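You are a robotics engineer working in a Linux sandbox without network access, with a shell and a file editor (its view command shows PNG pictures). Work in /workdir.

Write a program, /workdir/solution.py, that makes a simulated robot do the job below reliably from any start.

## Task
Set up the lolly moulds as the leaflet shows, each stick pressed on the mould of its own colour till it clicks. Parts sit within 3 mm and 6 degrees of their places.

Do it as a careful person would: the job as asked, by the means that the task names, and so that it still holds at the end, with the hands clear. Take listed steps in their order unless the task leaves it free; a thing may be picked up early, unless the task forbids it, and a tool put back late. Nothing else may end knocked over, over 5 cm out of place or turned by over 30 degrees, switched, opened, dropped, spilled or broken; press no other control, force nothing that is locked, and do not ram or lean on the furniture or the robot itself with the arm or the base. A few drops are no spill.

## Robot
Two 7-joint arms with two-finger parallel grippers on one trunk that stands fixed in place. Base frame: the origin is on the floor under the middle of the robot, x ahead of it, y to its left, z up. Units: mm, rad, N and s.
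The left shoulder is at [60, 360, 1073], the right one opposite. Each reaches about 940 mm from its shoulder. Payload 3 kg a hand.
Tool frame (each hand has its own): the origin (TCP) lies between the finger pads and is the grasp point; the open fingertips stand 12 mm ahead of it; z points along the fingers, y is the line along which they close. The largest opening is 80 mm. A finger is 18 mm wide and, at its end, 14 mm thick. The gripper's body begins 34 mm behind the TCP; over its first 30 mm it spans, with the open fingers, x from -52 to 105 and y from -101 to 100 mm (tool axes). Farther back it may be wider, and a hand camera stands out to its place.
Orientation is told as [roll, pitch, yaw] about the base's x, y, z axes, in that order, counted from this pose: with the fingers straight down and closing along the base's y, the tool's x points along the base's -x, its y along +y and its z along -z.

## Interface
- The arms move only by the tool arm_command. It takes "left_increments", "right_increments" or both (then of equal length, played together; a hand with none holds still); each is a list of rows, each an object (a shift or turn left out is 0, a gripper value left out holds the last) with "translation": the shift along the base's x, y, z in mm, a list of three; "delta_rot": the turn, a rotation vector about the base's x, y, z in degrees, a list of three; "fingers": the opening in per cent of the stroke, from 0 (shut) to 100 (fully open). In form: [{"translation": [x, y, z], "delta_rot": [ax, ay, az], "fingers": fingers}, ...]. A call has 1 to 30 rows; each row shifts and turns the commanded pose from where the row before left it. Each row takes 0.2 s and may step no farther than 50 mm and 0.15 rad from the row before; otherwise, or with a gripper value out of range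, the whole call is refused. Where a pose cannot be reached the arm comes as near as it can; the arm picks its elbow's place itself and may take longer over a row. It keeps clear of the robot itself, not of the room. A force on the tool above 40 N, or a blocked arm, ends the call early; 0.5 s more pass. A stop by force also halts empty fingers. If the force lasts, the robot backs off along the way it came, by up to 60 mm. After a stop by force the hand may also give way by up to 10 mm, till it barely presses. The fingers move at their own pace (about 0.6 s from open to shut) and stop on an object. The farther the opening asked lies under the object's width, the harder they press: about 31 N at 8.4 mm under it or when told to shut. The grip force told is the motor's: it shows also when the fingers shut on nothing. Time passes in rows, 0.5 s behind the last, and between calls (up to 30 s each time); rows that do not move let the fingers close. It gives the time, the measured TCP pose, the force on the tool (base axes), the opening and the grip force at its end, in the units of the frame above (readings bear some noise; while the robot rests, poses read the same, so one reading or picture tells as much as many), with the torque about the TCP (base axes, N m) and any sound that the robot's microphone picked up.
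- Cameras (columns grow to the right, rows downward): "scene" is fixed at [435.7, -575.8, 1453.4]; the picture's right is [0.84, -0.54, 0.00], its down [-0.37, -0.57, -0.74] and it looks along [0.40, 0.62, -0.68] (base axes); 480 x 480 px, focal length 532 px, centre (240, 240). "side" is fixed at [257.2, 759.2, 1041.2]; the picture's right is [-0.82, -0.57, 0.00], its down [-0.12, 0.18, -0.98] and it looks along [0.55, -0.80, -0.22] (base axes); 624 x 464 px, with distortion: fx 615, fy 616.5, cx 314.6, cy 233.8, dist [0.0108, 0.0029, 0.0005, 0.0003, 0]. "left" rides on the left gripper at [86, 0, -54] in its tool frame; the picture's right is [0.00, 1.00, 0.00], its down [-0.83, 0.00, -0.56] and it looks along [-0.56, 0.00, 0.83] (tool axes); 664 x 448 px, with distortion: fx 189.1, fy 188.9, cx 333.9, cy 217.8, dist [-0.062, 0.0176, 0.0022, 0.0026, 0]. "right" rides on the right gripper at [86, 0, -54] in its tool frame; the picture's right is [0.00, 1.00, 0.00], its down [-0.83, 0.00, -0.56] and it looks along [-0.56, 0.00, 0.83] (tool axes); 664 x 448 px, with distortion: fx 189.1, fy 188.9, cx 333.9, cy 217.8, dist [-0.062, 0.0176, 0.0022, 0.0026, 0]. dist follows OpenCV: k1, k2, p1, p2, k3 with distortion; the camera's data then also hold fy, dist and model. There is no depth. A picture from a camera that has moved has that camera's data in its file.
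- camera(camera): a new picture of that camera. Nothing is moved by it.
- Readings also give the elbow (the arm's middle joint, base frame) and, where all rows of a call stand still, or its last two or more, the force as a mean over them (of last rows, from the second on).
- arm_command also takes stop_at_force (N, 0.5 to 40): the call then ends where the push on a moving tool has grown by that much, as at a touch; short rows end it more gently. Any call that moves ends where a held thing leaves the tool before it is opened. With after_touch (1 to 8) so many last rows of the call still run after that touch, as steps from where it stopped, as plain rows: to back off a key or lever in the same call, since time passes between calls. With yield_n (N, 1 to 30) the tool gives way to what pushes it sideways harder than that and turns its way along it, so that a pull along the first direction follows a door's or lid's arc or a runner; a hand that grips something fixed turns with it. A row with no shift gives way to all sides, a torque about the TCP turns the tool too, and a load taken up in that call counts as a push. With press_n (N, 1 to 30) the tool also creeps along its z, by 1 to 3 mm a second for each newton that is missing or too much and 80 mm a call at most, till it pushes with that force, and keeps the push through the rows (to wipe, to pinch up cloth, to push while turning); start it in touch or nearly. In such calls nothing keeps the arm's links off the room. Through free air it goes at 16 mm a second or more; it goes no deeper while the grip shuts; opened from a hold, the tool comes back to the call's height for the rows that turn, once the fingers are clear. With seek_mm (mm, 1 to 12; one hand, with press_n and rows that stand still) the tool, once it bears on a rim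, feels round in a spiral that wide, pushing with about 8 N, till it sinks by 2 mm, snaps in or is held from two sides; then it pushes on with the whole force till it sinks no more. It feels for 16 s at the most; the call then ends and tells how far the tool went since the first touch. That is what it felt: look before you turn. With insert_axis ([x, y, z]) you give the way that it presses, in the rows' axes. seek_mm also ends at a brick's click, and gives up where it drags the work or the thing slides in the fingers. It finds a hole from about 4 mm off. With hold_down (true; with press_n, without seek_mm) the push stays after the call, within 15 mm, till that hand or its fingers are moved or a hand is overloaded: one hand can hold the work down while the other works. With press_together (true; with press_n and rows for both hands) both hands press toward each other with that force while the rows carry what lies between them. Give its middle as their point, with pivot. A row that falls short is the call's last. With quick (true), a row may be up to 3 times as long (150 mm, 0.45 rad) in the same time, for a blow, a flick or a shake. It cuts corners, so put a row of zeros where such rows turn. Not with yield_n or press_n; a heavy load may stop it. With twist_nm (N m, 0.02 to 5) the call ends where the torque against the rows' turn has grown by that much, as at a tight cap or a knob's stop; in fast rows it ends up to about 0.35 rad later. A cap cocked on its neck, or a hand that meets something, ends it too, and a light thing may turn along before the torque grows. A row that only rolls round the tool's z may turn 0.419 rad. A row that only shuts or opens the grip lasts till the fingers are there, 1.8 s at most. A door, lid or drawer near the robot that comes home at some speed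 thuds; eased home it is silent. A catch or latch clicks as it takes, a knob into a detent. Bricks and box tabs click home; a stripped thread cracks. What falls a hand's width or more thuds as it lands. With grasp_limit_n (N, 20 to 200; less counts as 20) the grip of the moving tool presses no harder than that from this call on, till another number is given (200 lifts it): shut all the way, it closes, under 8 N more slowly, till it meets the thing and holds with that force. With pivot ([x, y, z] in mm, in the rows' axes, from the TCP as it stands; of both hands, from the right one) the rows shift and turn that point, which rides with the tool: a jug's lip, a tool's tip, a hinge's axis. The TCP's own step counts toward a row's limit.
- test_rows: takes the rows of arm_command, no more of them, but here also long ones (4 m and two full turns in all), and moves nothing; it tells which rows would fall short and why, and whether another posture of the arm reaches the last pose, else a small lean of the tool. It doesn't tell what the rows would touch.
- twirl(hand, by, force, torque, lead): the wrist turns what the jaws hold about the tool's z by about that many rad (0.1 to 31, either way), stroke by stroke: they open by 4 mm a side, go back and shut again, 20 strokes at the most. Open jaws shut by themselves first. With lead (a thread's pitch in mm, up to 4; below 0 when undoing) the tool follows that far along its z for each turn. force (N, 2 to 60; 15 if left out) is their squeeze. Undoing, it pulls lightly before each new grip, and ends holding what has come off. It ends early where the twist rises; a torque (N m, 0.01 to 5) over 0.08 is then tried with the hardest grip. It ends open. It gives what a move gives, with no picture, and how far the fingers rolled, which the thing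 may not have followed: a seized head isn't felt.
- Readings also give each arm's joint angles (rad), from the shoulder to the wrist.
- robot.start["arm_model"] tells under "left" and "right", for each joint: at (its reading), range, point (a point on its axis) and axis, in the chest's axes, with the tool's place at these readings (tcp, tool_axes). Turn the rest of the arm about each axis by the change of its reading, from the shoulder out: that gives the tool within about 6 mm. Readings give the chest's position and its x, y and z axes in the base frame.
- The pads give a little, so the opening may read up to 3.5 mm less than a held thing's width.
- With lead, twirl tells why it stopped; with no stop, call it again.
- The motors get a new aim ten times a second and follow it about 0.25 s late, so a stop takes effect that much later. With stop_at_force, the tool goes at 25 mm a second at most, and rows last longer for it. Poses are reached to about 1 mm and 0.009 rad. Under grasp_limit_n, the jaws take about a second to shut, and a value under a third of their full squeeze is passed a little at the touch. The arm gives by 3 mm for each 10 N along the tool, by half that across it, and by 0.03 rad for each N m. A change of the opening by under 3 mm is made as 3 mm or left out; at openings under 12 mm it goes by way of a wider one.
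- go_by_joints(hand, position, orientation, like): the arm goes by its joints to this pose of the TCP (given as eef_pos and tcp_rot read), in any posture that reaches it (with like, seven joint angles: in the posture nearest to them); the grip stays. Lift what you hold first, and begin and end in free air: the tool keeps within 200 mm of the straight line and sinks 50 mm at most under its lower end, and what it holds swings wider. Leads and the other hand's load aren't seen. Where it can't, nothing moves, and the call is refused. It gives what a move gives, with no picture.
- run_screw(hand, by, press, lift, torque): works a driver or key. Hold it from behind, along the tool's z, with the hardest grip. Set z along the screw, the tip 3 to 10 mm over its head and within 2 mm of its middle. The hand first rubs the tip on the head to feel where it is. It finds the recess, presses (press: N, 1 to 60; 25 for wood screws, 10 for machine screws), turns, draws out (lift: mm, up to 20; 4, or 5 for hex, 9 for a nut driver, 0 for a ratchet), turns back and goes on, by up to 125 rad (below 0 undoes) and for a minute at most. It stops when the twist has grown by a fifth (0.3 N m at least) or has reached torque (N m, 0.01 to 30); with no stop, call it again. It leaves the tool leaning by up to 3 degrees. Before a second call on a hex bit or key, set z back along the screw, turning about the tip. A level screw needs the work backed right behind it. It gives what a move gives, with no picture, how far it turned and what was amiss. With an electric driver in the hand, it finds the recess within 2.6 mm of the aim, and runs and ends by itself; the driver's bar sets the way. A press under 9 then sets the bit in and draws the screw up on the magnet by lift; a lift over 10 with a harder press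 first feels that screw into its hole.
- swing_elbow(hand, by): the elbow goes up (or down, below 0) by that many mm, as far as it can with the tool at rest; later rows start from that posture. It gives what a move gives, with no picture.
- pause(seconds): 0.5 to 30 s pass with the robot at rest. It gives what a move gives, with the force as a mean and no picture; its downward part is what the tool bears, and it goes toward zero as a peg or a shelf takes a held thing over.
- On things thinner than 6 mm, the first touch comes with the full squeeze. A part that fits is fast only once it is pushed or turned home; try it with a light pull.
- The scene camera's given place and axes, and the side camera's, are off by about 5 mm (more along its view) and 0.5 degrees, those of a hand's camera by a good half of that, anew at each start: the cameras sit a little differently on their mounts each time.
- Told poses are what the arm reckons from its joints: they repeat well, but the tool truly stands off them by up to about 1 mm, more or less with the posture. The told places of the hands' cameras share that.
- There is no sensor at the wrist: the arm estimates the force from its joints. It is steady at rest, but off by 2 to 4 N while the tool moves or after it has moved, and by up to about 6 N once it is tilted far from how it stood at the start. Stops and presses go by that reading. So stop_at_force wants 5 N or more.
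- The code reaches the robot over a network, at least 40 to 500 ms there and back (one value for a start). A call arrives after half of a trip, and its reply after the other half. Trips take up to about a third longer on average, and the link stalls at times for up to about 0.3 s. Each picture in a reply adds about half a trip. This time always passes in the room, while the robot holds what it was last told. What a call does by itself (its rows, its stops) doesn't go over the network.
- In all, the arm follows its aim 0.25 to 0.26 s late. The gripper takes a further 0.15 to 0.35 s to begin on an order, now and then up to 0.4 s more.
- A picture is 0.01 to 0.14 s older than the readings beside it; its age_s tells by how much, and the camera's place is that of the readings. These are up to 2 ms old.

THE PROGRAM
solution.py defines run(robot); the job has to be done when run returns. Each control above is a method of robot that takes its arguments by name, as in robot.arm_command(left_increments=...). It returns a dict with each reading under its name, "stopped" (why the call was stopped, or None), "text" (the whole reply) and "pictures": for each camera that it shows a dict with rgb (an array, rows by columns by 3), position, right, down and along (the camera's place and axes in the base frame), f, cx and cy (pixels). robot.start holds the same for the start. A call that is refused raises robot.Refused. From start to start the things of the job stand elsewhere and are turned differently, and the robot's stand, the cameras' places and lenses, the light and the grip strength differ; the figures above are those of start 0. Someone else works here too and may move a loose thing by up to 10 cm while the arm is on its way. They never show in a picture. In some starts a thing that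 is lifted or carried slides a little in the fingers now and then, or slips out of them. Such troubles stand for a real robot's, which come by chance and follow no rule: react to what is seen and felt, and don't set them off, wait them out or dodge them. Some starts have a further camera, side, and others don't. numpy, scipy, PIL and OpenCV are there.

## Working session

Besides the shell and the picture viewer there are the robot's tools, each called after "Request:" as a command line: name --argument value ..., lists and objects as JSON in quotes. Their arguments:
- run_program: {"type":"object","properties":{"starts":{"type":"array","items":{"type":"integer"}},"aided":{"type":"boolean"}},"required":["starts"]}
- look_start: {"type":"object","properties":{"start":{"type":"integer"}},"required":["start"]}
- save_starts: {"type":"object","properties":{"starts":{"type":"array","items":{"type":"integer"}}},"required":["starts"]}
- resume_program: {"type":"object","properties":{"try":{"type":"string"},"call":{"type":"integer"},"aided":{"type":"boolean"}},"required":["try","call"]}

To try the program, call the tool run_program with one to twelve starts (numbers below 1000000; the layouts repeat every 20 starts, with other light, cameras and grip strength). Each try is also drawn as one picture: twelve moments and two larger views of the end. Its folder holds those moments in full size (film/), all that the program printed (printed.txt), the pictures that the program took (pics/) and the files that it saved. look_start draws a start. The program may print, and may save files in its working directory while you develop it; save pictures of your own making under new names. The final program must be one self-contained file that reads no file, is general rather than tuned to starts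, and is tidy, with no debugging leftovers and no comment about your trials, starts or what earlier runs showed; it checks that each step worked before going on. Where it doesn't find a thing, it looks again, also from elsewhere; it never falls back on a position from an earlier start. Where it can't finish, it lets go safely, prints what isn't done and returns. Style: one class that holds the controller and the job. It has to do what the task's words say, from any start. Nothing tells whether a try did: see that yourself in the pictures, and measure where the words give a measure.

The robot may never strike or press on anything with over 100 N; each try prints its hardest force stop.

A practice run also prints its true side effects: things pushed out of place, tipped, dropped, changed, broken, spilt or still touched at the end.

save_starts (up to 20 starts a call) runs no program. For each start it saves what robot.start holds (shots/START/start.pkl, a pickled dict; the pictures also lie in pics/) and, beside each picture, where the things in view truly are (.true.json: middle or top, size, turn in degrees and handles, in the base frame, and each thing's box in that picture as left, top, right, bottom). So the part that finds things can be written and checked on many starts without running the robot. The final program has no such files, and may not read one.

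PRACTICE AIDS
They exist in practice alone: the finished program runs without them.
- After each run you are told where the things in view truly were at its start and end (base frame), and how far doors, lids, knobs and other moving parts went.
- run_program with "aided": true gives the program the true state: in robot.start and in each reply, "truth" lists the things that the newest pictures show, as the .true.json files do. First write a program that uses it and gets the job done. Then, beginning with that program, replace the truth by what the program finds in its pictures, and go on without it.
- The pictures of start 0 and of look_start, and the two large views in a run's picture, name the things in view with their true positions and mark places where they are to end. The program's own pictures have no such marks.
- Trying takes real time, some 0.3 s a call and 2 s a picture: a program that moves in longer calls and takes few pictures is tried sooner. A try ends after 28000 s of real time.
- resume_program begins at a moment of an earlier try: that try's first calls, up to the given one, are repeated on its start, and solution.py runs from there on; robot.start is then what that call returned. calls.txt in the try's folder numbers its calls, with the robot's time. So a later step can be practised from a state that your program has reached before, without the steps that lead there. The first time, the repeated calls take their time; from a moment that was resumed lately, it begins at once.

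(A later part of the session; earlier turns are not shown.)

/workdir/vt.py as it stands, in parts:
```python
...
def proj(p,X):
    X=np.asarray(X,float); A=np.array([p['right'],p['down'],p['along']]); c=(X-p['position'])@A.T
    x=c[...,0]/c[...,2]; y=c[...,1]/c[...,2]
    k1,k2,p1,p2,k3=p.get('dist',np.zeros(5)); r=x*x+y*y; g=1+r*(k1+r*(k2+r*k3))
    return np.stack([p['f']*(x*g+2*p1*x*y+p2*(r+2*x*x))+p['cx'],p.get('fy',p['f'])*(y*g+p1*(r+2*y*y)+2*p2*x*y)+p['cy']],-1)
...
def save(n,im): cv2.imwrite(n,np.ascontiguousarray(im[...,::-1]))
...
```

View /workdir/v/a.png

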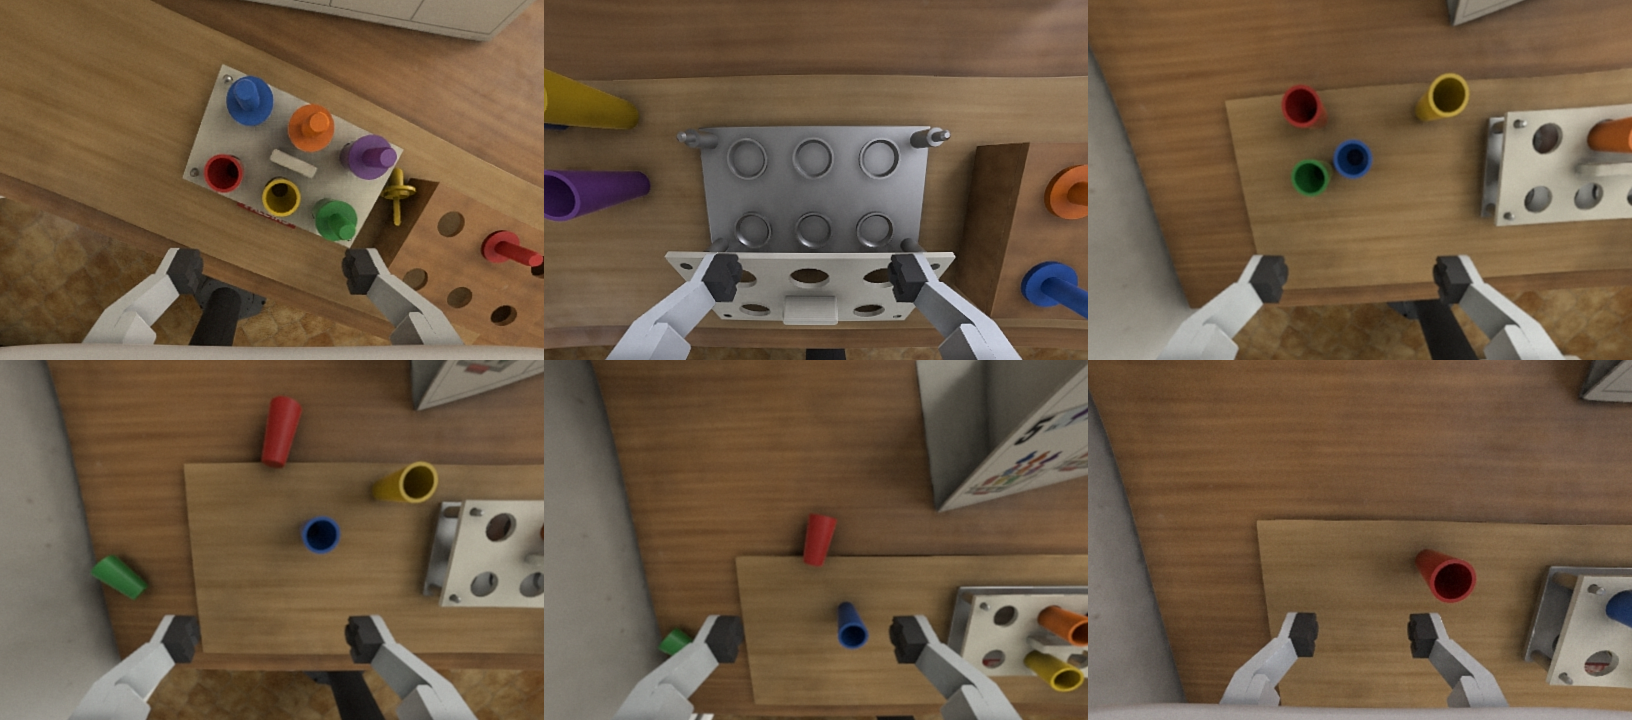

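```bash
cd /workdir; ls; cat base.py; cat vt.py; cat solution.py | tail -150
```

```text
base.py
pics
runs
shots
solution.py
start0
summ.py
v
vt.py
import numpy as np, pickle
from scipy.spatial.transform import Rotation as Rot
R0=np.diag([-1.,1.,-1.])
SH={'left':np.array([60,360,1073.]),'right':np.array([60,-360,1073.])}
def ori(head,tilt,spin=180.):
    return Rot.from_euler('ZYZ',[head,-tilt,spin],degrees=True).as_matrix()@R0
def head(h,p): return np.degrees(np.arctan2(p[1]-SH[h][1],p[0]-SH[h][0]))
class Base:
    def __init__(s,robot):
        s.r=robot; s.last=robot.start; s.n=0; s.log=[]; s.aim={h:s.pose(h) for h in SH}; s.truth={}
        for t in robot.start.get('truth',[]): s.truth[t['name']]=t
    def pose(s,h):
        return np.array(s.last[h+'_eef_pos'],float), Rot.from_euler('xyz',s.last[h+'_tcp_rot']).as_matrix()@R0
    def rows(s,p0,Ra,p1,Rb,step=40.,turn=0.13):
        rv=Rot.from_matrix(Rb@Ra.T).as_rotvec(); d=np.array(p1,float)-p0
        n=int(max(1,np.ceil(np.linalg.norm(d)/step),np.ceil(np.linalg.norm(rv)/turn)))
        return [dict(translation=(d/n).tolist(),delta_rot=np.degrees(rv/n).tolist()) for _ in range(n)]
    def cmd(s,h,rows,**k):
        for i in range(0,len(rows),30):
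            s.last=s.r.arm_command(**{h+'_increments':rows[i:i+30]},**k)
            extra=[l for l in s.last['text'].split('\n') if not l.startswith(('left_','right_','chest','clock','left joints','right joints','truth'))]
            if extra: print('   TEXT',[e[:160] for e in extra])
            if s.last['stopped']: break
        return s.last
    def go(s,h,p,R=None,step=40.,fingers=None,**k):
        p0,Ra=s.aim[h]; p=np.array(p,float)
        if R is None: R=Ra
        rows=s.rows(p0,Ra,p,R,step)
        if fingers is not None: rows[0]['fingers']=fingers/0.8
        s.cmd(h,rows,**k)
        p1,Rb=s.pose(h)
        if s.last['stopped']:
            d=p-p0; k=np.clip((p1-p0)@d/max(d@d,1e-9),0,1); s.aim[h]=(p0+k*d,R if np.allclose(R,Ra,atol=1e-3) else Rb)
        else: s.aim[h]=(p,R)
        print(h[0],'go',np.round(p,1),'err',np.round(p1-p,1),np.round(np.degrees(Rot.from_matrix(Rb@R.T).as_rotvec()),2),'F',s.last[h+'_contact_force'],'q4',s.last[h+'_joint angles'][3],'t',s.last['clock'],'w',s.last[h+'_width'],s.last[h+'_finger_force'])
    def grip(s,h,w,**k):
        s.cmd(h,[dict(fingers=w/0.8)],**k)
        print(h[0],'grip',w,'->',s.last[h+'_width'],s.last[h+'_finger_force'],'F',s.last[h+'_contact_force'],'t',s.last['clock'])
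    def snap(s,c,tag='',show=None):
        r=s.r.camera(camera=c)
        s.log.append(dict(tag=tag,cam=c,pic=r['pictures'][c],state={k:v for k,v in s.last.items() if k!='pictures'},reply={k:v for k,v in r.items() if k!='pictures'}))
        for t in r.get('truth',[]):
            s.truth[t['name']]=t
            if t['name']==show: print('   pic',len(s.log)-1,tag,t['name'],t['centre'],t.get('yaw'),t.get('tilt'),t.get('foot_top_z'))
        return r
    def save(s):
        pickle.dump(s.log,open('log.pkl','wb'))
import numpy as np, cv2, pickle
from scipy.spatial.transform import Rotation as Rot
R0=np.diag([-1.,1.,-1.])
def proj(p,X):
    X=np.asarray(X,float); A=np.array([p['right'],p['down'],p['along']]); c=(X-p['position'])@A.T
    x=c[...,0]/c[...,2]; y=c[...,1]/c[...,2]
    k1,k2,p1,p2,k3=p.get('dist',np.zeros(5)); r=x*x+y*y; g=1+r*(k1+r*(k2+r*k3))
    return np.stack([p['f']*(x*g+2*p1*x*y+p2*(r+2*x*x))+p['cx'],p.get('fy',p['f'])*(y*g+p1*(r+2*y*y)+2*p2*x*y)+p['cy']],-1)
def top(p,cx,cy,z,hx,hy,s):
    xs=cx-(np.arange(int(2*hx*s))/s-hx); ys=cy-(np.arange(int(2*hy*s))/s-hy)
    X=np.stack([*np.meshgrid(xs,ys,indexing='ij'),np.full((len(xs),len(ys)),z)],-1)
    uv=proj(p,X).astype(np.float32)
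    im=cv2.remap(p['rgb'],uv[...,0],uv[...,1],cv2.INTER_CUBIC)
    for v in range(-int(hy)//10*10,int(hy),10):
        c=int((hy-v)*s); cv2.line(im,(c,0),(c,14 if v%50==0 else 6),(0,255,255),1)
    for v in range(-int(hx)//10*10,int(hx),10):
        c=int((hx-v)*s); cv2.line(im,(0,c),(14 if v%50==0 else 6,c),(0,255,255),1)
    return im
def save(n,im): cv2.imwrite(n,np.ascontiguousarray(im[...,::-1]))
def tool(st,h): return np.array(st[h+'_eef_pos'],float), Rot.from_euler('xyz',st[h+'_tcp_rot']).as_matrix()@R0
import numpy as np, pickle
from scipy.spatial.transform import Rotation as Rot
R0=np.diag([-1.,1.,-1.])
SH={'left':np.array([60,360,1073.]),'right':np.array([60,-360,1073.])}
def ori(head,tilt,spin=180.):
    return Rot.from_euler('ZYZ',[head,-tilt,spin],degrees=True).as_matrix()@R0
def head(h,p): return np.degrees(np.arctan2(p[1]-SH[h][1],p[0]-SH[h][0]))
class Base:
    def __init__(s,robot):
        s.r=robot; s.last=robot.start; s.n=0; s.log=[]; s.aim={h:s.pose(h) for h in SH}; s.truth={}
        for t in robot.start.get('truth',[]): s.truth[t['name']]=t
    def pose(s,h):
        return np.array(s.last[h+'_eef_pos'],float), Rot.from_euler('xyz',s.last[h+'_tcp_rot']).as_matrix()@R0
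    def rows(s,p0,Ra,p1,Rb,step=40.,turn=0.13):
        rv=Rot.from_matrix(Rb@Ra.T).as_rotvec(); d=np.array(p1,float)-p0
        n=int(max(1,np.ceil(np.linalg.norm(d)/step),np.ceil(np.linalg.norm(rv)/turn)))
        return [dict(translation=(d/n).tolist(),delta_rot=np.degrees(rv/n).tolist()) for _ in range(n)]
    def cmd(s,h,rows,**k):
        for i in range(0,len(rows),30):
            s.last=s.r.arm_command(**{h+'_increments':rows[i:i+30]},**k)
            extra=[l for l in s.last['text'].split('\n') if not l.startswith(('left_','right_','chest','clock','left joints','right joints','truth'))]
            if extra: print('   TEXT',[e[:160] for e in extra])
            if s.last['stopped']: break
        return s.last
    def go(s,h,p,R=None,step=40.,fingers=None,**k):
        p0,Ra=s.aim[h]; p=np.array(p,float)
        if R is None: R=Ra
        rows=s.rows(p0,Ra,p,R,step)
        if fingers is not None: rows[0]['fingers']=fingers/0.8
        s.cmd(h,rows,**k)
        p1,Rb=s.pose(h)
        if s.last['stopped']:
            d=p-p0; k=np.clip((p1-p0)@d/max(d@d,1e-9),0,1); s.aim[h]=(p0+k*d,R if np.allclose(R,Ra,atol=1e-3) else Rb)
        else: s.aim[h]=(p,R)
        print(h[0],'go',np.round(p,1),'err',np.round(p1-p,1),np.round(np.degrees(Rot.from_matrix(Rb@R.T).as_rotvec()),2),'F',s.last[h+'_contact_force'],'q4',s.last[h+'_joint angles'][3],'t',s.last['clock'],'w',s.last[h+'_width'],s.last[h+'_finger_force'])
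    def grip(s,h,w,**k):
        s.cmd(h,[dict(fingers=w/0.8)],**k)
        print(h[0],'grip',w,'->',s.last[h+'_width'],s.last[h+'_finger_force'],'F',s.last[h+'_contact_force'],'t',s.last['clock'])
    def snap(s,c,tag='',show=None):
        r=s.r.camera(camera=c)
        s.log.append(dict(tag=tag,cam=c,pic=r['pictures'][c],state={k:v for k,v in s.last.items() if k!='pictures'},reply={k:v for k,v in r.items() if k!='pictures'}))
        for t in r.get('truth',[]):
            s.truth[t['name']]=t
            if t['name']==show: print('   pic',len(s.log)-1,tag,t['name'],t['centre'],t.get('yaw'),t.get('tilt'),t.get('foot_top_z'))
        return r
    def save(s):
        pickle.dump(s.log,open('log.pkl','wb'))
def run(robot):
    b=Base(robot); up=lambda z:np.array([0,0,z])
    def at(n): return np.array(b.truth[n]['centre'],float)
    def reach(h,n,dz,tl,op,fixed=None):
        for i in range(4):
            c=at(n); g=c+up(dz); R=ori(head(h,g) if fixed is None else fixed,tl)
            b.go(h,[*b.aim[h][0][:2],max(b.aim[h][0][2],880)]); b.go(h,[g[0]-20,g[1],880],R,fingers=op); b.go(h,g+[-20,0,70]); b.snap(h,'pre',n)
            if np.linalg.norm(at(n)-c)>3: print('EVENT moved at pre',n,c,b.truth[n]); continue
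            b.go(h,g+up(30)); b.go(h,g,step=10,stop_at_force=10); b.snap(h,'at',n)
            if np.linalg.norm(at(n)-c)>3: print('EVENT moved at grasp',n,c,b.truth[n]); continue
            b.grip(h,0); return g
    def held(h,n,dz,tag):
        b.snap(h,tag,n); d=at(n)+up(dz)-b.pose(h)[0]
        if np.linalg.norm(d)>2.5 or b.truth[n]['tilt']>2: print('EVENT slid',tag,n,np.round(d,1),b.truth[n],'w',b.last[h+'_width'],'t',b.last['clock'])
        if b.last[h+'_width']<8 or np.linalg.norm(d)>30:
            print('EVENT lost',n); b.go(h,b.aim[h][0]+[-20,0,30],fingers=80); b.snap(h,'lost',n); b.go(h,b.aim[h][0]+[-20,40,30]); b.snap(h,'lost',n); b.snap('scene','lost',n); print('EVENT lies',b.truth[n]); return None
        return d
    try:
        for h,sg in (('left',1),('right',-1)):
            p=b.aim[h][0]
            b.go(h,[p[0],sg*300,1050]); b.go(h,[520,sg*300,1050],ori(0,0,-sg*90)); b.go(h,[520,sg*300,1050],ori(0,0,-sg*178))
        for h,views in (('left',[([700,280,1000],-5,34),([720,150,950],-35,34),([740,280,900],25,20),([745,33,880],0,25),([850,50,950],-20,62),([520,300,1050],0,20)]),
                        ('right',[([700,-250,1000],5,34),([720,-100,950],35,34),([720,-250,900],-25,20),([715,0,880],20,30),([880,-100,930],5,62),([520,-300,1050],0,20)])):
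            for p,hd,t in views:
                b.go(h,p,ori(hd,t))
                if p[0]>600: b.snap(h,'survey')
        h='left'; n='holed lolly plate'; g=reach(h,n,6.5,22,66,b.truth[n]['yaw']+90)
        b.go(h,g+up(85),step=25); d=held(h,n,6.5,'held')
        if d is None: return
        t=np.array([785,33,750.5]); b.go(h,[700,33,835.5],ori(0,22)); b.go(h,t+up(65),step=25); d=held(h,n,6.5,'over')
        if d is None: return
        if np.linalg.norm(d)>2: b.go(h,t+up(65)-d)
        b.go(h,b.aim[h][0]-up(42),step=3,stop_at_force=7)
        b.grip(h,66); b.go(h,b.aim[h][0]+up(70)); b.snap(h,'placed',n)
        slots={'purple':(821,-30),'orange':(821,33),'blue':(821,96),'green':(749,-30),'yellow':(749,33),'red':(749,96)}
        skip=[]
        for col,xy in slots.items():
            n=col+' lolly mould'; t=np.array([*xy,795.]); tl=24 if col=='purple' else 20
            print('==',n); g=reach(h,n,24,tl,52)
            b.go(h,g+up(95),step=25); d=held(h,n,24,'held')
            if d is None: skip.append(col); continue
            b.go(h,t+up(87),ori(head(h,t),tl)); b.go(h,t+up(50),step=20); d=held(h,n,24,'over')
            if d is None: skip.append(col); continue
            if np.linalg.norm(d)>2: t=t-d; b.go(h,t+up(50))
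            b.go(h,t-up(6),step=4,stop_at_force=7); b.grip(h,47); b.go(h,b.aim[h][0]+up(70)); b.snap(h,'placed',n)
        prev='left'
        for col,xy in slots.items():
            if col in skip: continue
            h='left' if col=='blue' else 'right'
            if h!=prev: b.go(prev,[520,SH[prev][1]*0.85,1050],ori(0,20))
            prev=h
            n=col+' lolly stick'; t=np.array([*xy,823.]); tl=22
            print('==',n); g=reach(h,n,24,tl,36)
            b.go(h,g+up(110),step=25); d=held(h,n,24,'held')
            if d is None: continue
            b.go(h,t+up(86),ori(head(h,t),tl)); b.go(h,t+up(55),step=20); d=held(h,n,24,'over')
            if d is None: continue
            if np.linalg.norm(d)>2: t=t-d; b.go(h,t+up(55))
            b.go(h,t+up(20),step=10,stop_at_force=15)
            for k in range(7):
                b.go(h,b.aim[h][0]-up(18 if k==0 else 6),step=3)
                if 'heard' in b.last or b.last['stopped']: break
            print('PRESS',b.last.get('heard'),b.last[h+'_contact_force'],b.pose(h)[0]-t)
            b.go(h,t); b.grip(h,36); b.go(h,b.aim[h][0]+up(70)); b.snap(h,'placed',n)
        b.go(h,[520,SH[h][1]*0.85,1050],ori(0,20))
    finally:
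        b.save()
```

```bash
cd /workdir; cat > m1.py <<'E'
import pickle,sys,numpy as np,cv2
from vt import *
L=pickle.load(open(sys.argv[1],'rb'))
idx=[int(a) for a in sys.argv[3:]]
ims=[L[i]['pic']['rgb'] for i in idx]
if len(ims)%2: ims.append(ims[0]*0)
save(sys.argv[2],np.vstack([np.hstack(ims[i:i+2]) for i in range(0,len(ims),2)]))
E
python m1.py runs/007_start3/log.pkl v/a.png 0 1 2 3 5 6; python -c "
import pickle
L=pickle.load(open('runs/007_start3/log.pkl','rb'))
for i,l in enumerate(L): print(i,l['tag'],l['cam'],end=' | ')
print(L[0]['pic'].keys()); print({k:v for k,v in L[0]['pic'].items() if k!='rgb'}); print(L[0]['reply']['truth'][0]); print(L[0]['state'].keys())
"
```

```text
0 survey left | 1 survey left | 2 survey left | 3 survey left | 4 survey left | 5 survey right | 6 survey right | 7 survey right | 8 survey right | 9 survey right | 10 pre left | 11 at left | 12 held left | 13 over left | 14 placed left | 15 pre left | 16 at left | 17 held left | 18 over left | 19 placed left | 20 pre left | 21 at left | 22 held left | 23 over left | 24 placed left | 25 pre left | 26 at left | 27 held left | 28 over left | 29 placed left | 30 pre left | 31 at left | 32 held left | 33 over left | 34 placed left | 35 pre left | 36 at left | 37 held left | 38 over left | 39 placed left | 40 pre left | 41 at left | 42 held left | 43 over left | 44 placed left | 45 pre right | 46 at right | 47 held right | 48 over right | 49 placed right | 50 pre right | 51 at right | 52 held right | 53 over right | 54 placed right | 55 pre left | 56 at left | 57 held left | 58 over left | 59 placed left | 60 pre right | 61 at right | 62 held right | 63 over right | 64 placed right | 65 pre right | 66 at right | 67 held right | 68 over right | 69 placed right | 70 pre right | 71 at right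 | 72 held right | 73 over right | 74 placed right | dict_keys(['position', 'right', 'down', 'along', 'f', 'cx', 'cy', 'fy', 'dist', 'model', 'age_s', 'rgb'])
{'position': array([ 741.8,  274.9, 1092.7]), 'right': array([-0.0903, -0.9959,  0.0028]), 'down': array([-0.9959,  0.0903,  0.0057]), 'along': array([-0.0059, -0.0023, -1.    ]), 'f': 189.1, 'cx': 333.9, 'cy': 217.8, 'fy': 188.9, 'dist': array([-0.062 ,  0.0176,  0.0022,  0.0026,  0.    ]), 'model': 'radial', 'age_s': 0.015}
{'name': 'holed lolly plate', 'centre': [685.0, 313.0, 744.0], 'size': [224.0, 134.0, 28.0], 'yaw': -90.0, 'tilt': 0, 'foot_top_z': [730.0, 758.0]}
dict_keys(['stopped', 'text', 'clock', 'left_eef_pos', 'left_tcp_rot', 'left_contact_force', 'left_moment', 'left_width', 'left_finger_force', 'left_joint angles', 'left_elbow', 'right_eef_pos', 'right_tcp_rot', 'right_contact_force', 'right_moment', 'right_width', 'right_finger_force', 'right_joint angles', 'right_elbow', "left joints allow a turn about the tool's z of", 'chest position', 'chest axes', 'truth'])
```

View /workdir/v/a.png

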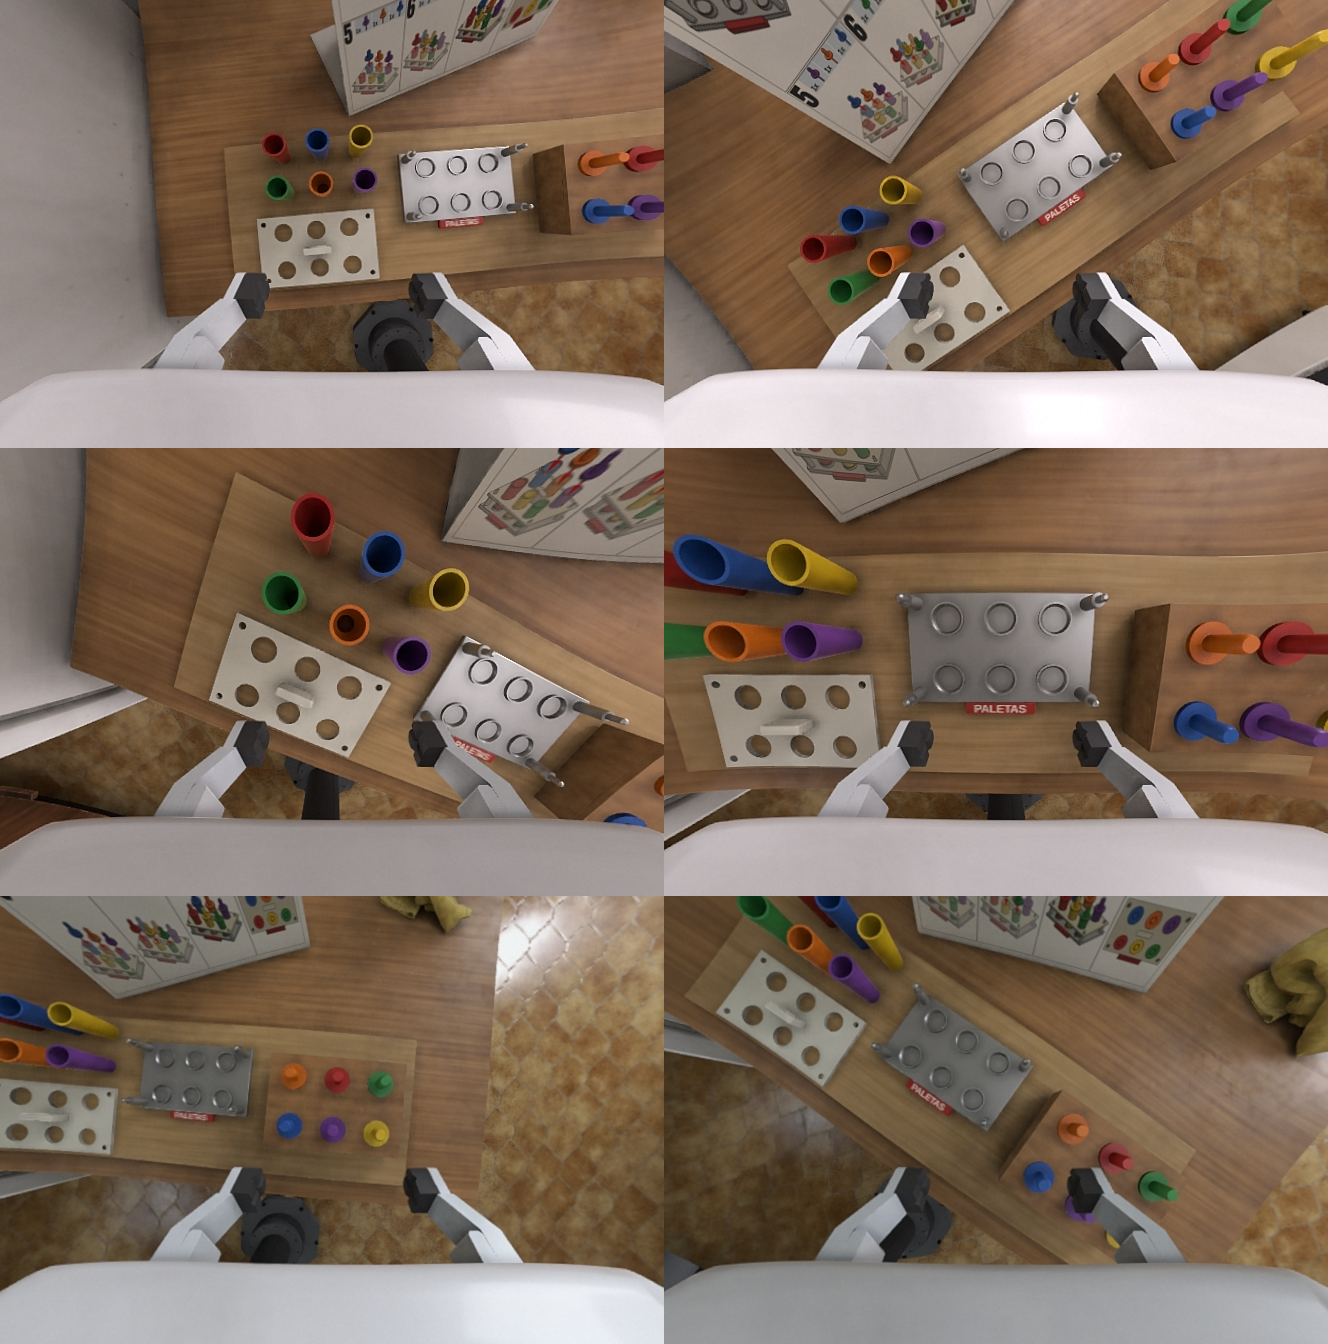

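```bash
cd /workdir; python m1.py runs/007_start3/log.pkl v/a.png 10 11 12 13 14 15; python m1.py runs/007_start3/log.pkl v/b.png 21 22 23 51 52 53
```

```text
(no output)
```

View /workdir/v/a.png

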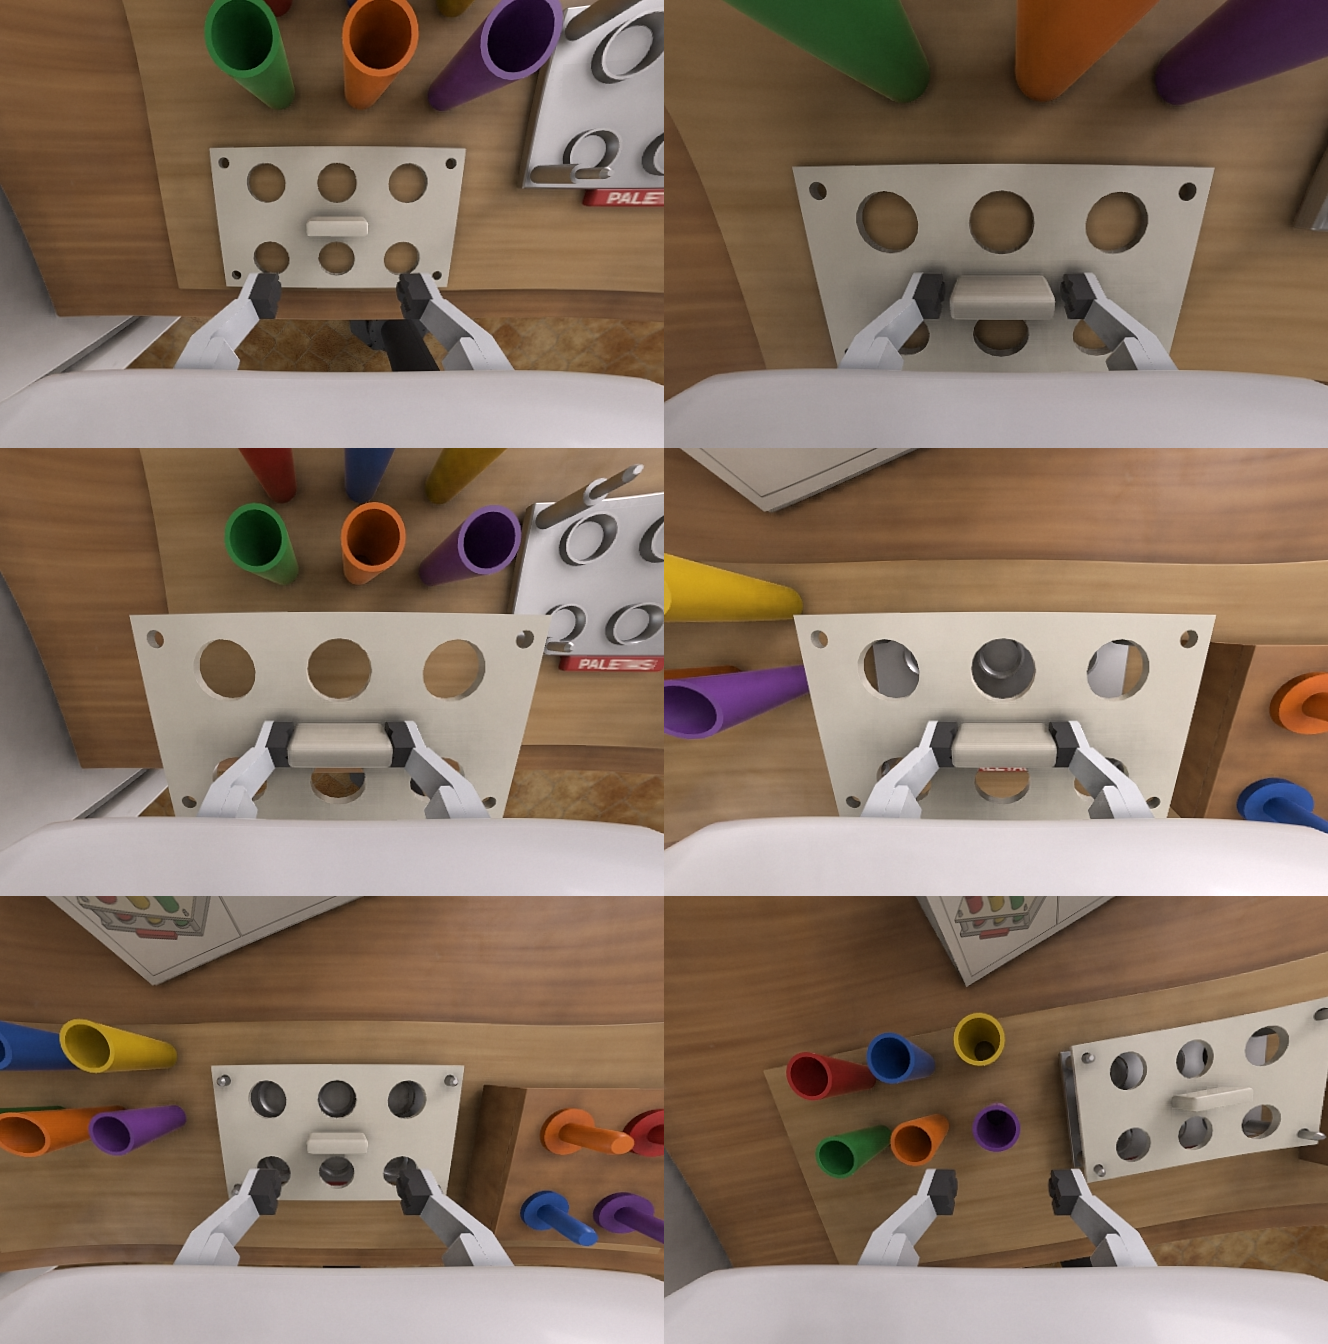

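View /workdir/v/b.png

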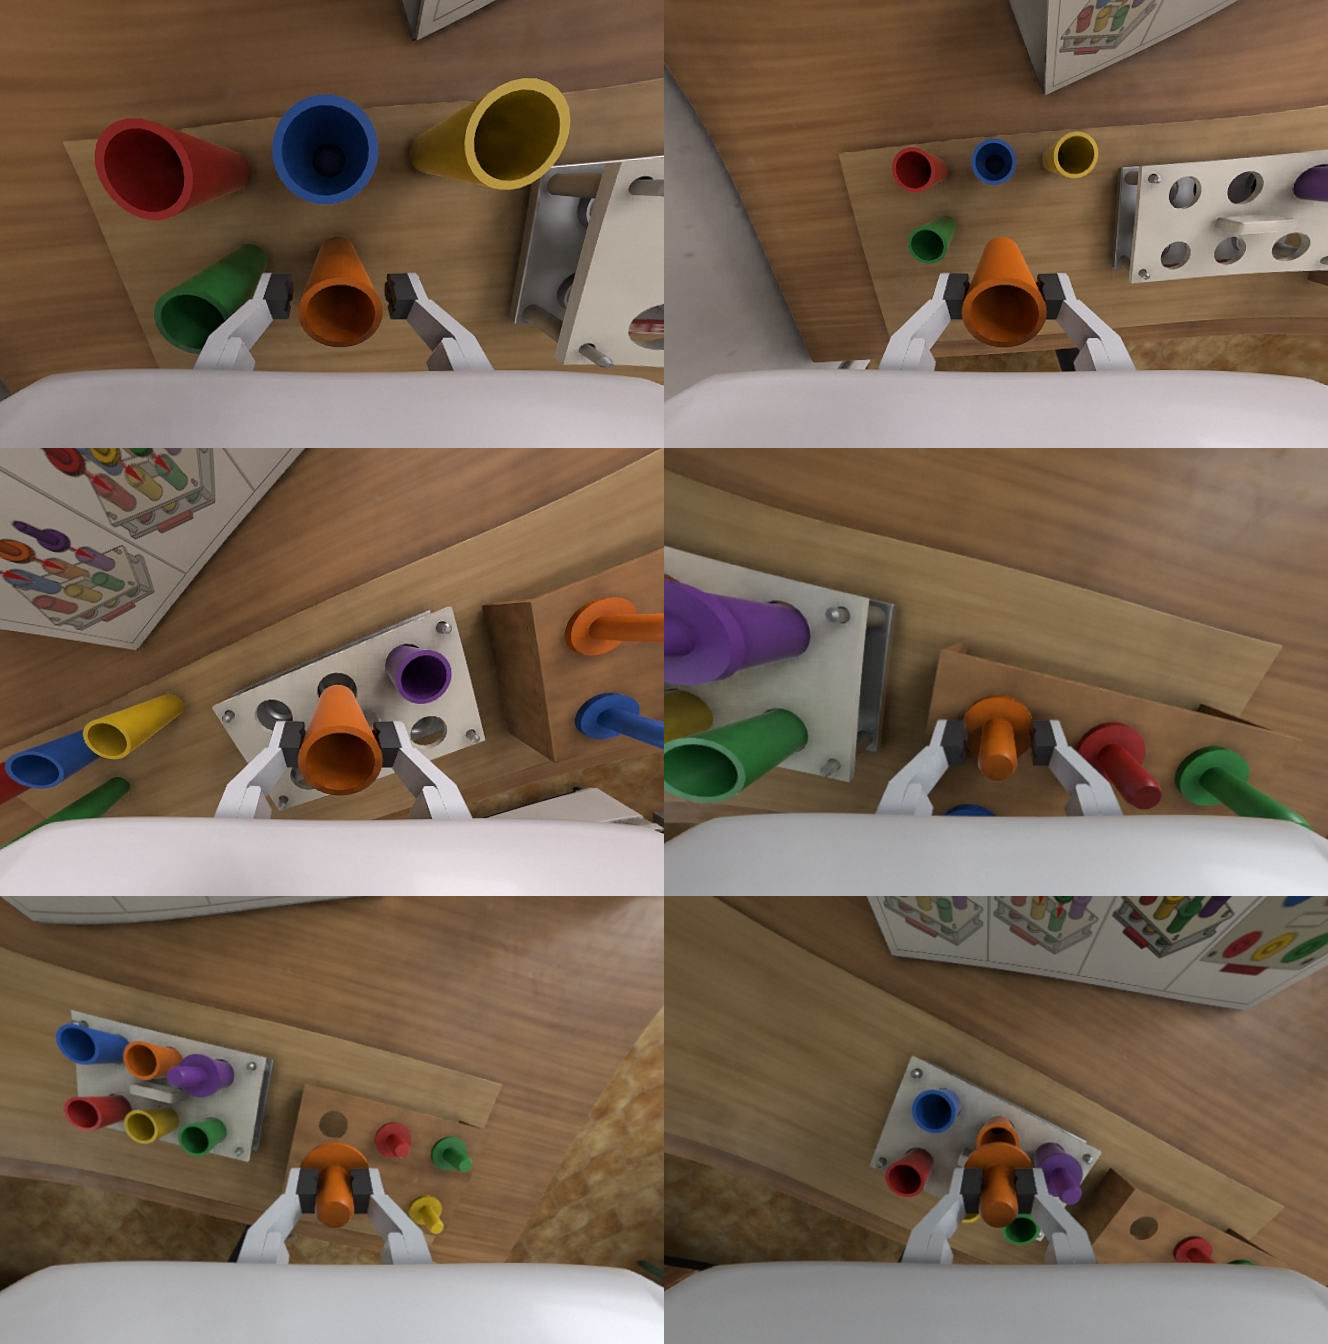

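```bash
cd /workdir; cat > cs.py <<'E'
import pickle,numpy as np,cv2,glob
from vt import *
import collections
S=collections.defaultdict(list); W=[]
def samp(im,uv):
    uv=uv.astype(np.float32); ok=(uv[:,0]>2)&(uv[:,0]<661)&(uv[:,1]>2)&(uv[:,1]<265)
    if not ok.any(): return np.zeros((0,3))
    return cv2.remap(im,uv[None,ok,0],uv[None,ok,1],cv2.INTER_LINEAR)[0]
rng=np.random.default_rng(0)
for s in range(1,13):
    L=pickle.load(open(f'runs/007_start{s}/log.pkl','rb'))
    for i,l in enumerate(L[:11]):
        p=l['pic']; im=cv2.GaussianBlur(p['rgb'].astype(np.float32),(0,0),0.8)
        w=np.median(im[385:440,150:520].reshape(-1,3),0)
        if i in(0,3,5): W.append((s,i,*np.round(w),*np.round(np.log(w[[0,2]]/w[1]),3)))
        im=im/(w/w.mean())
        T={t['name']:t for t in l['reply']['truth']}
        for n,t in T.items():
            c=np.array(t['centre'])
            a=rng.random(30)*6.283
            if 'mould' in n and 'lolly' in n and np.hypot(*(c-p['position'])[:2])<130:
                r=rng.random(30)*13; X=c+np.c_[r*np.cos(a),r*np.sin(a),33+0*a]; S[n.split()[0]].append(samp(im,proj(p,X)))
            if 'stick' in n and np.hypot(*(c-p['position'])[:2])<130:
                r=rng.random(30)*14; X=c+np.c_[r*np.cos(a),r*np.sin(a),7+0*a]; S[n.split()[0]+'_s'].append(samp(im,proj(p,X)))
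        u=rng.random((40,2))
        if i in(0,2,3,10) and np.allclose(T.get('holed lolly plate',{'centre':[0,0,0]})['centre'][:2],[685,313]): S['plate'].append(samp(im,proj(p,np.c_[665+40*u[:,0],402+12*u[:,1],734+0*u[:,0]])))
        if i in(1,3,8): S['stand'].append(samp(im,proj(p,np.c_[775+20*u[:,0],-60+180*u[:,1],736+0*u[:,0]])))
        if i in(1,3,8): S['board'].append(samp(im,proj(p,np.c_[865+25*u[:,0],-60+180*u[:,1],730+0*u[:,0]])))
        if i in(1,3,8): S['table'].append(samp(im,proj(p,np.c_[915+45*u[:,0],-160+280*u[:,1],720+0*u[:,0]])))
        if i in(5,7): S['rack'].append(samp(im,proj(p,np.c_[745+20*u[:,0],-330+170*u[:,1],780+0*u[:,0]])))
        if i in(3,8): S['rackside'].append(samp(im,proj(p,np.c_[700+110*u[:,0],-137+0*u[:,1],740+30*u[:,1]])))
        if i in(1,3,8): S['tag'].append(samp(im,proj(p,np.c_[703+10*u[:,0],-5+76*u[:,1],736+0*u[:,1]])))
print(np.array(W)[::2].tolist()[:12])
cv=np.full((900,900,3),255,np.uint8)
for k,v in S.items():
    v=np.vstack(v); l=np.log(v+6); a=l[:,0]-l[:,1]; b=l[:,1]-l[:,2]
    print(f'{k:9s}',len(v),'rg',np.round(np.percentile(a,[2,50,98]),2),'gb',np.round(np.percentile(b,[2,50,98]),2),'max',np.round(np.percentile(v.max(1),[2,50,98])))
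    for x,y,c in zip(a,b,v): cv2.circle(cv,(int(400+x*280),int(550-y*280)),1,tuple(float(q) for q in c/c.max()*200),-1)
save('v/a.png',cv)
E
python cs.py
```

```text
[[1.0, 0.0, 182.0, 180.0, 175.0, 0.012000000104308128, -0.02800000086426735], [1.0, 5.0, 215.0, 210.0, 203.0, 0.026000000536441803, -0.03400000184774399], [2.0, 3.0, 188.0, 184.0, 184.0, 0.019999999552965164, -0.0020000000949949026], [3.0, 0.0, 196.0, 189.0, 191.0, 0.039000000804662704, 0.014000000432133675], [3.0, 5.0, 193.0, 195.0, 200.0, -0.008999999612569809, 0.02500000037252903], [4.0, 3.0, 183.0, 184.0, 193.0, -0.0010000000474974513, 0.050999999046325684], [5.0, 0.0, 182.0, 183.0, 182.0, -0.006000000052154064, -0.003000000026077032], [5.0, 5.0, 203.0, 198.0, 195.0, 0.023000000044703484, -0.013000000268220901], [6.0, 3.0, 200.0, 190.0, 190.0, 0.04699999839067459, -0.0], [7.0, 0.0, 219.0, 218.0, 211.0, 0.004000000189989805, -0.03200000151991844], [7.0, 5.0, 254.0, 244.0, 237.0, 0.039000000804662704, -0.032999999821186066], [8.0, 3.0, 199.0, 195.0, 190.0, 0.014999999664723873, -0.028999999165534973]]
green     1080 rg [-1.26 -1.03 -0.58] gb [0.55 0.88 1.09] max [ 7. 27. 76.]
blue      720 rg [-0.97 -0.68 -0.33] gb [-0.91 -0.77 -0.53] max [15. 29. 81.]
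orange    1077 rg [0.65 0.88 1.05] gb [0.22 1.03 1.64] max [ 18.  45. 113.]
purple    1436 rg [0.33 0.7  0.86] gb [-1.15 -0.97 -0.45] max [ 9. 23. 81.]
plate     1482 rg [0.01 0.02 0.03] gb [0.08 0.1  0.12] max [118. 149. 175.]
stand     1440 rg [-0.01  0.    0.02] gb [0.01 0.03 0.06] max [ 90. 132. 204.]
board     1440 rg [0.16 0.2  0.22] gb [0.32 0.35 0.4 ] max [ 95. 131. 169.]
table     1440 rg [0.2  0.27 0.3 ] gb [0.23 0.36 0.42] max [ 82. 119. 164.]
tag       1440 rg [0.18 0.36 1.02] gb [0.07 0.09 0.3 ] max [101. 142. 185.]
red       360 rg [1.03 1.5  1.73] gb [-0.09  0.08  0.21] max [16. 34. 95.]
yellow    360 rg [0.16 0.29 0.34] gb [0.81 1.66 2.12] max [ 26.  42. 126.]
rackside  749 rg [0.29 0.32 0.36] gb [0.46 0.51 0.58] max [51. 70. 89.]
red_s     720 rg [1.   1.09 1.27] gb [0.06 0.1  0.29] max [ 91. 141. 185.]
yellow_s  720 rg [0.16 0.19 0.29] gb [1.03 1.35 2.17] max [ 97. 155. 211.]
green_s   720 rg [-0.78 -0.6  -0.5 ] gb [0.48 0.57 0.81] max [ 57.  94. 149.]
blue_s    683 rg [-0.72 -0.56 -0.46] gb [-0.65 -0.58 -0.53] max [ 93. 125. 166.]
orange_s  1080 rg [0.52 0.67 0.75] gb [0.49 1.16 1.75] max [ 96. 152. 211.]
purple_s  720 rg [0.44 0.5  0.59] gb [-0.81 -0.7  -0.63] max [ 77. 111. 147.]
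rack      960 rg [0.26 0.3  0.35] gb [0.31 0.4  0.45] max [ 89. 121. 149.]
```

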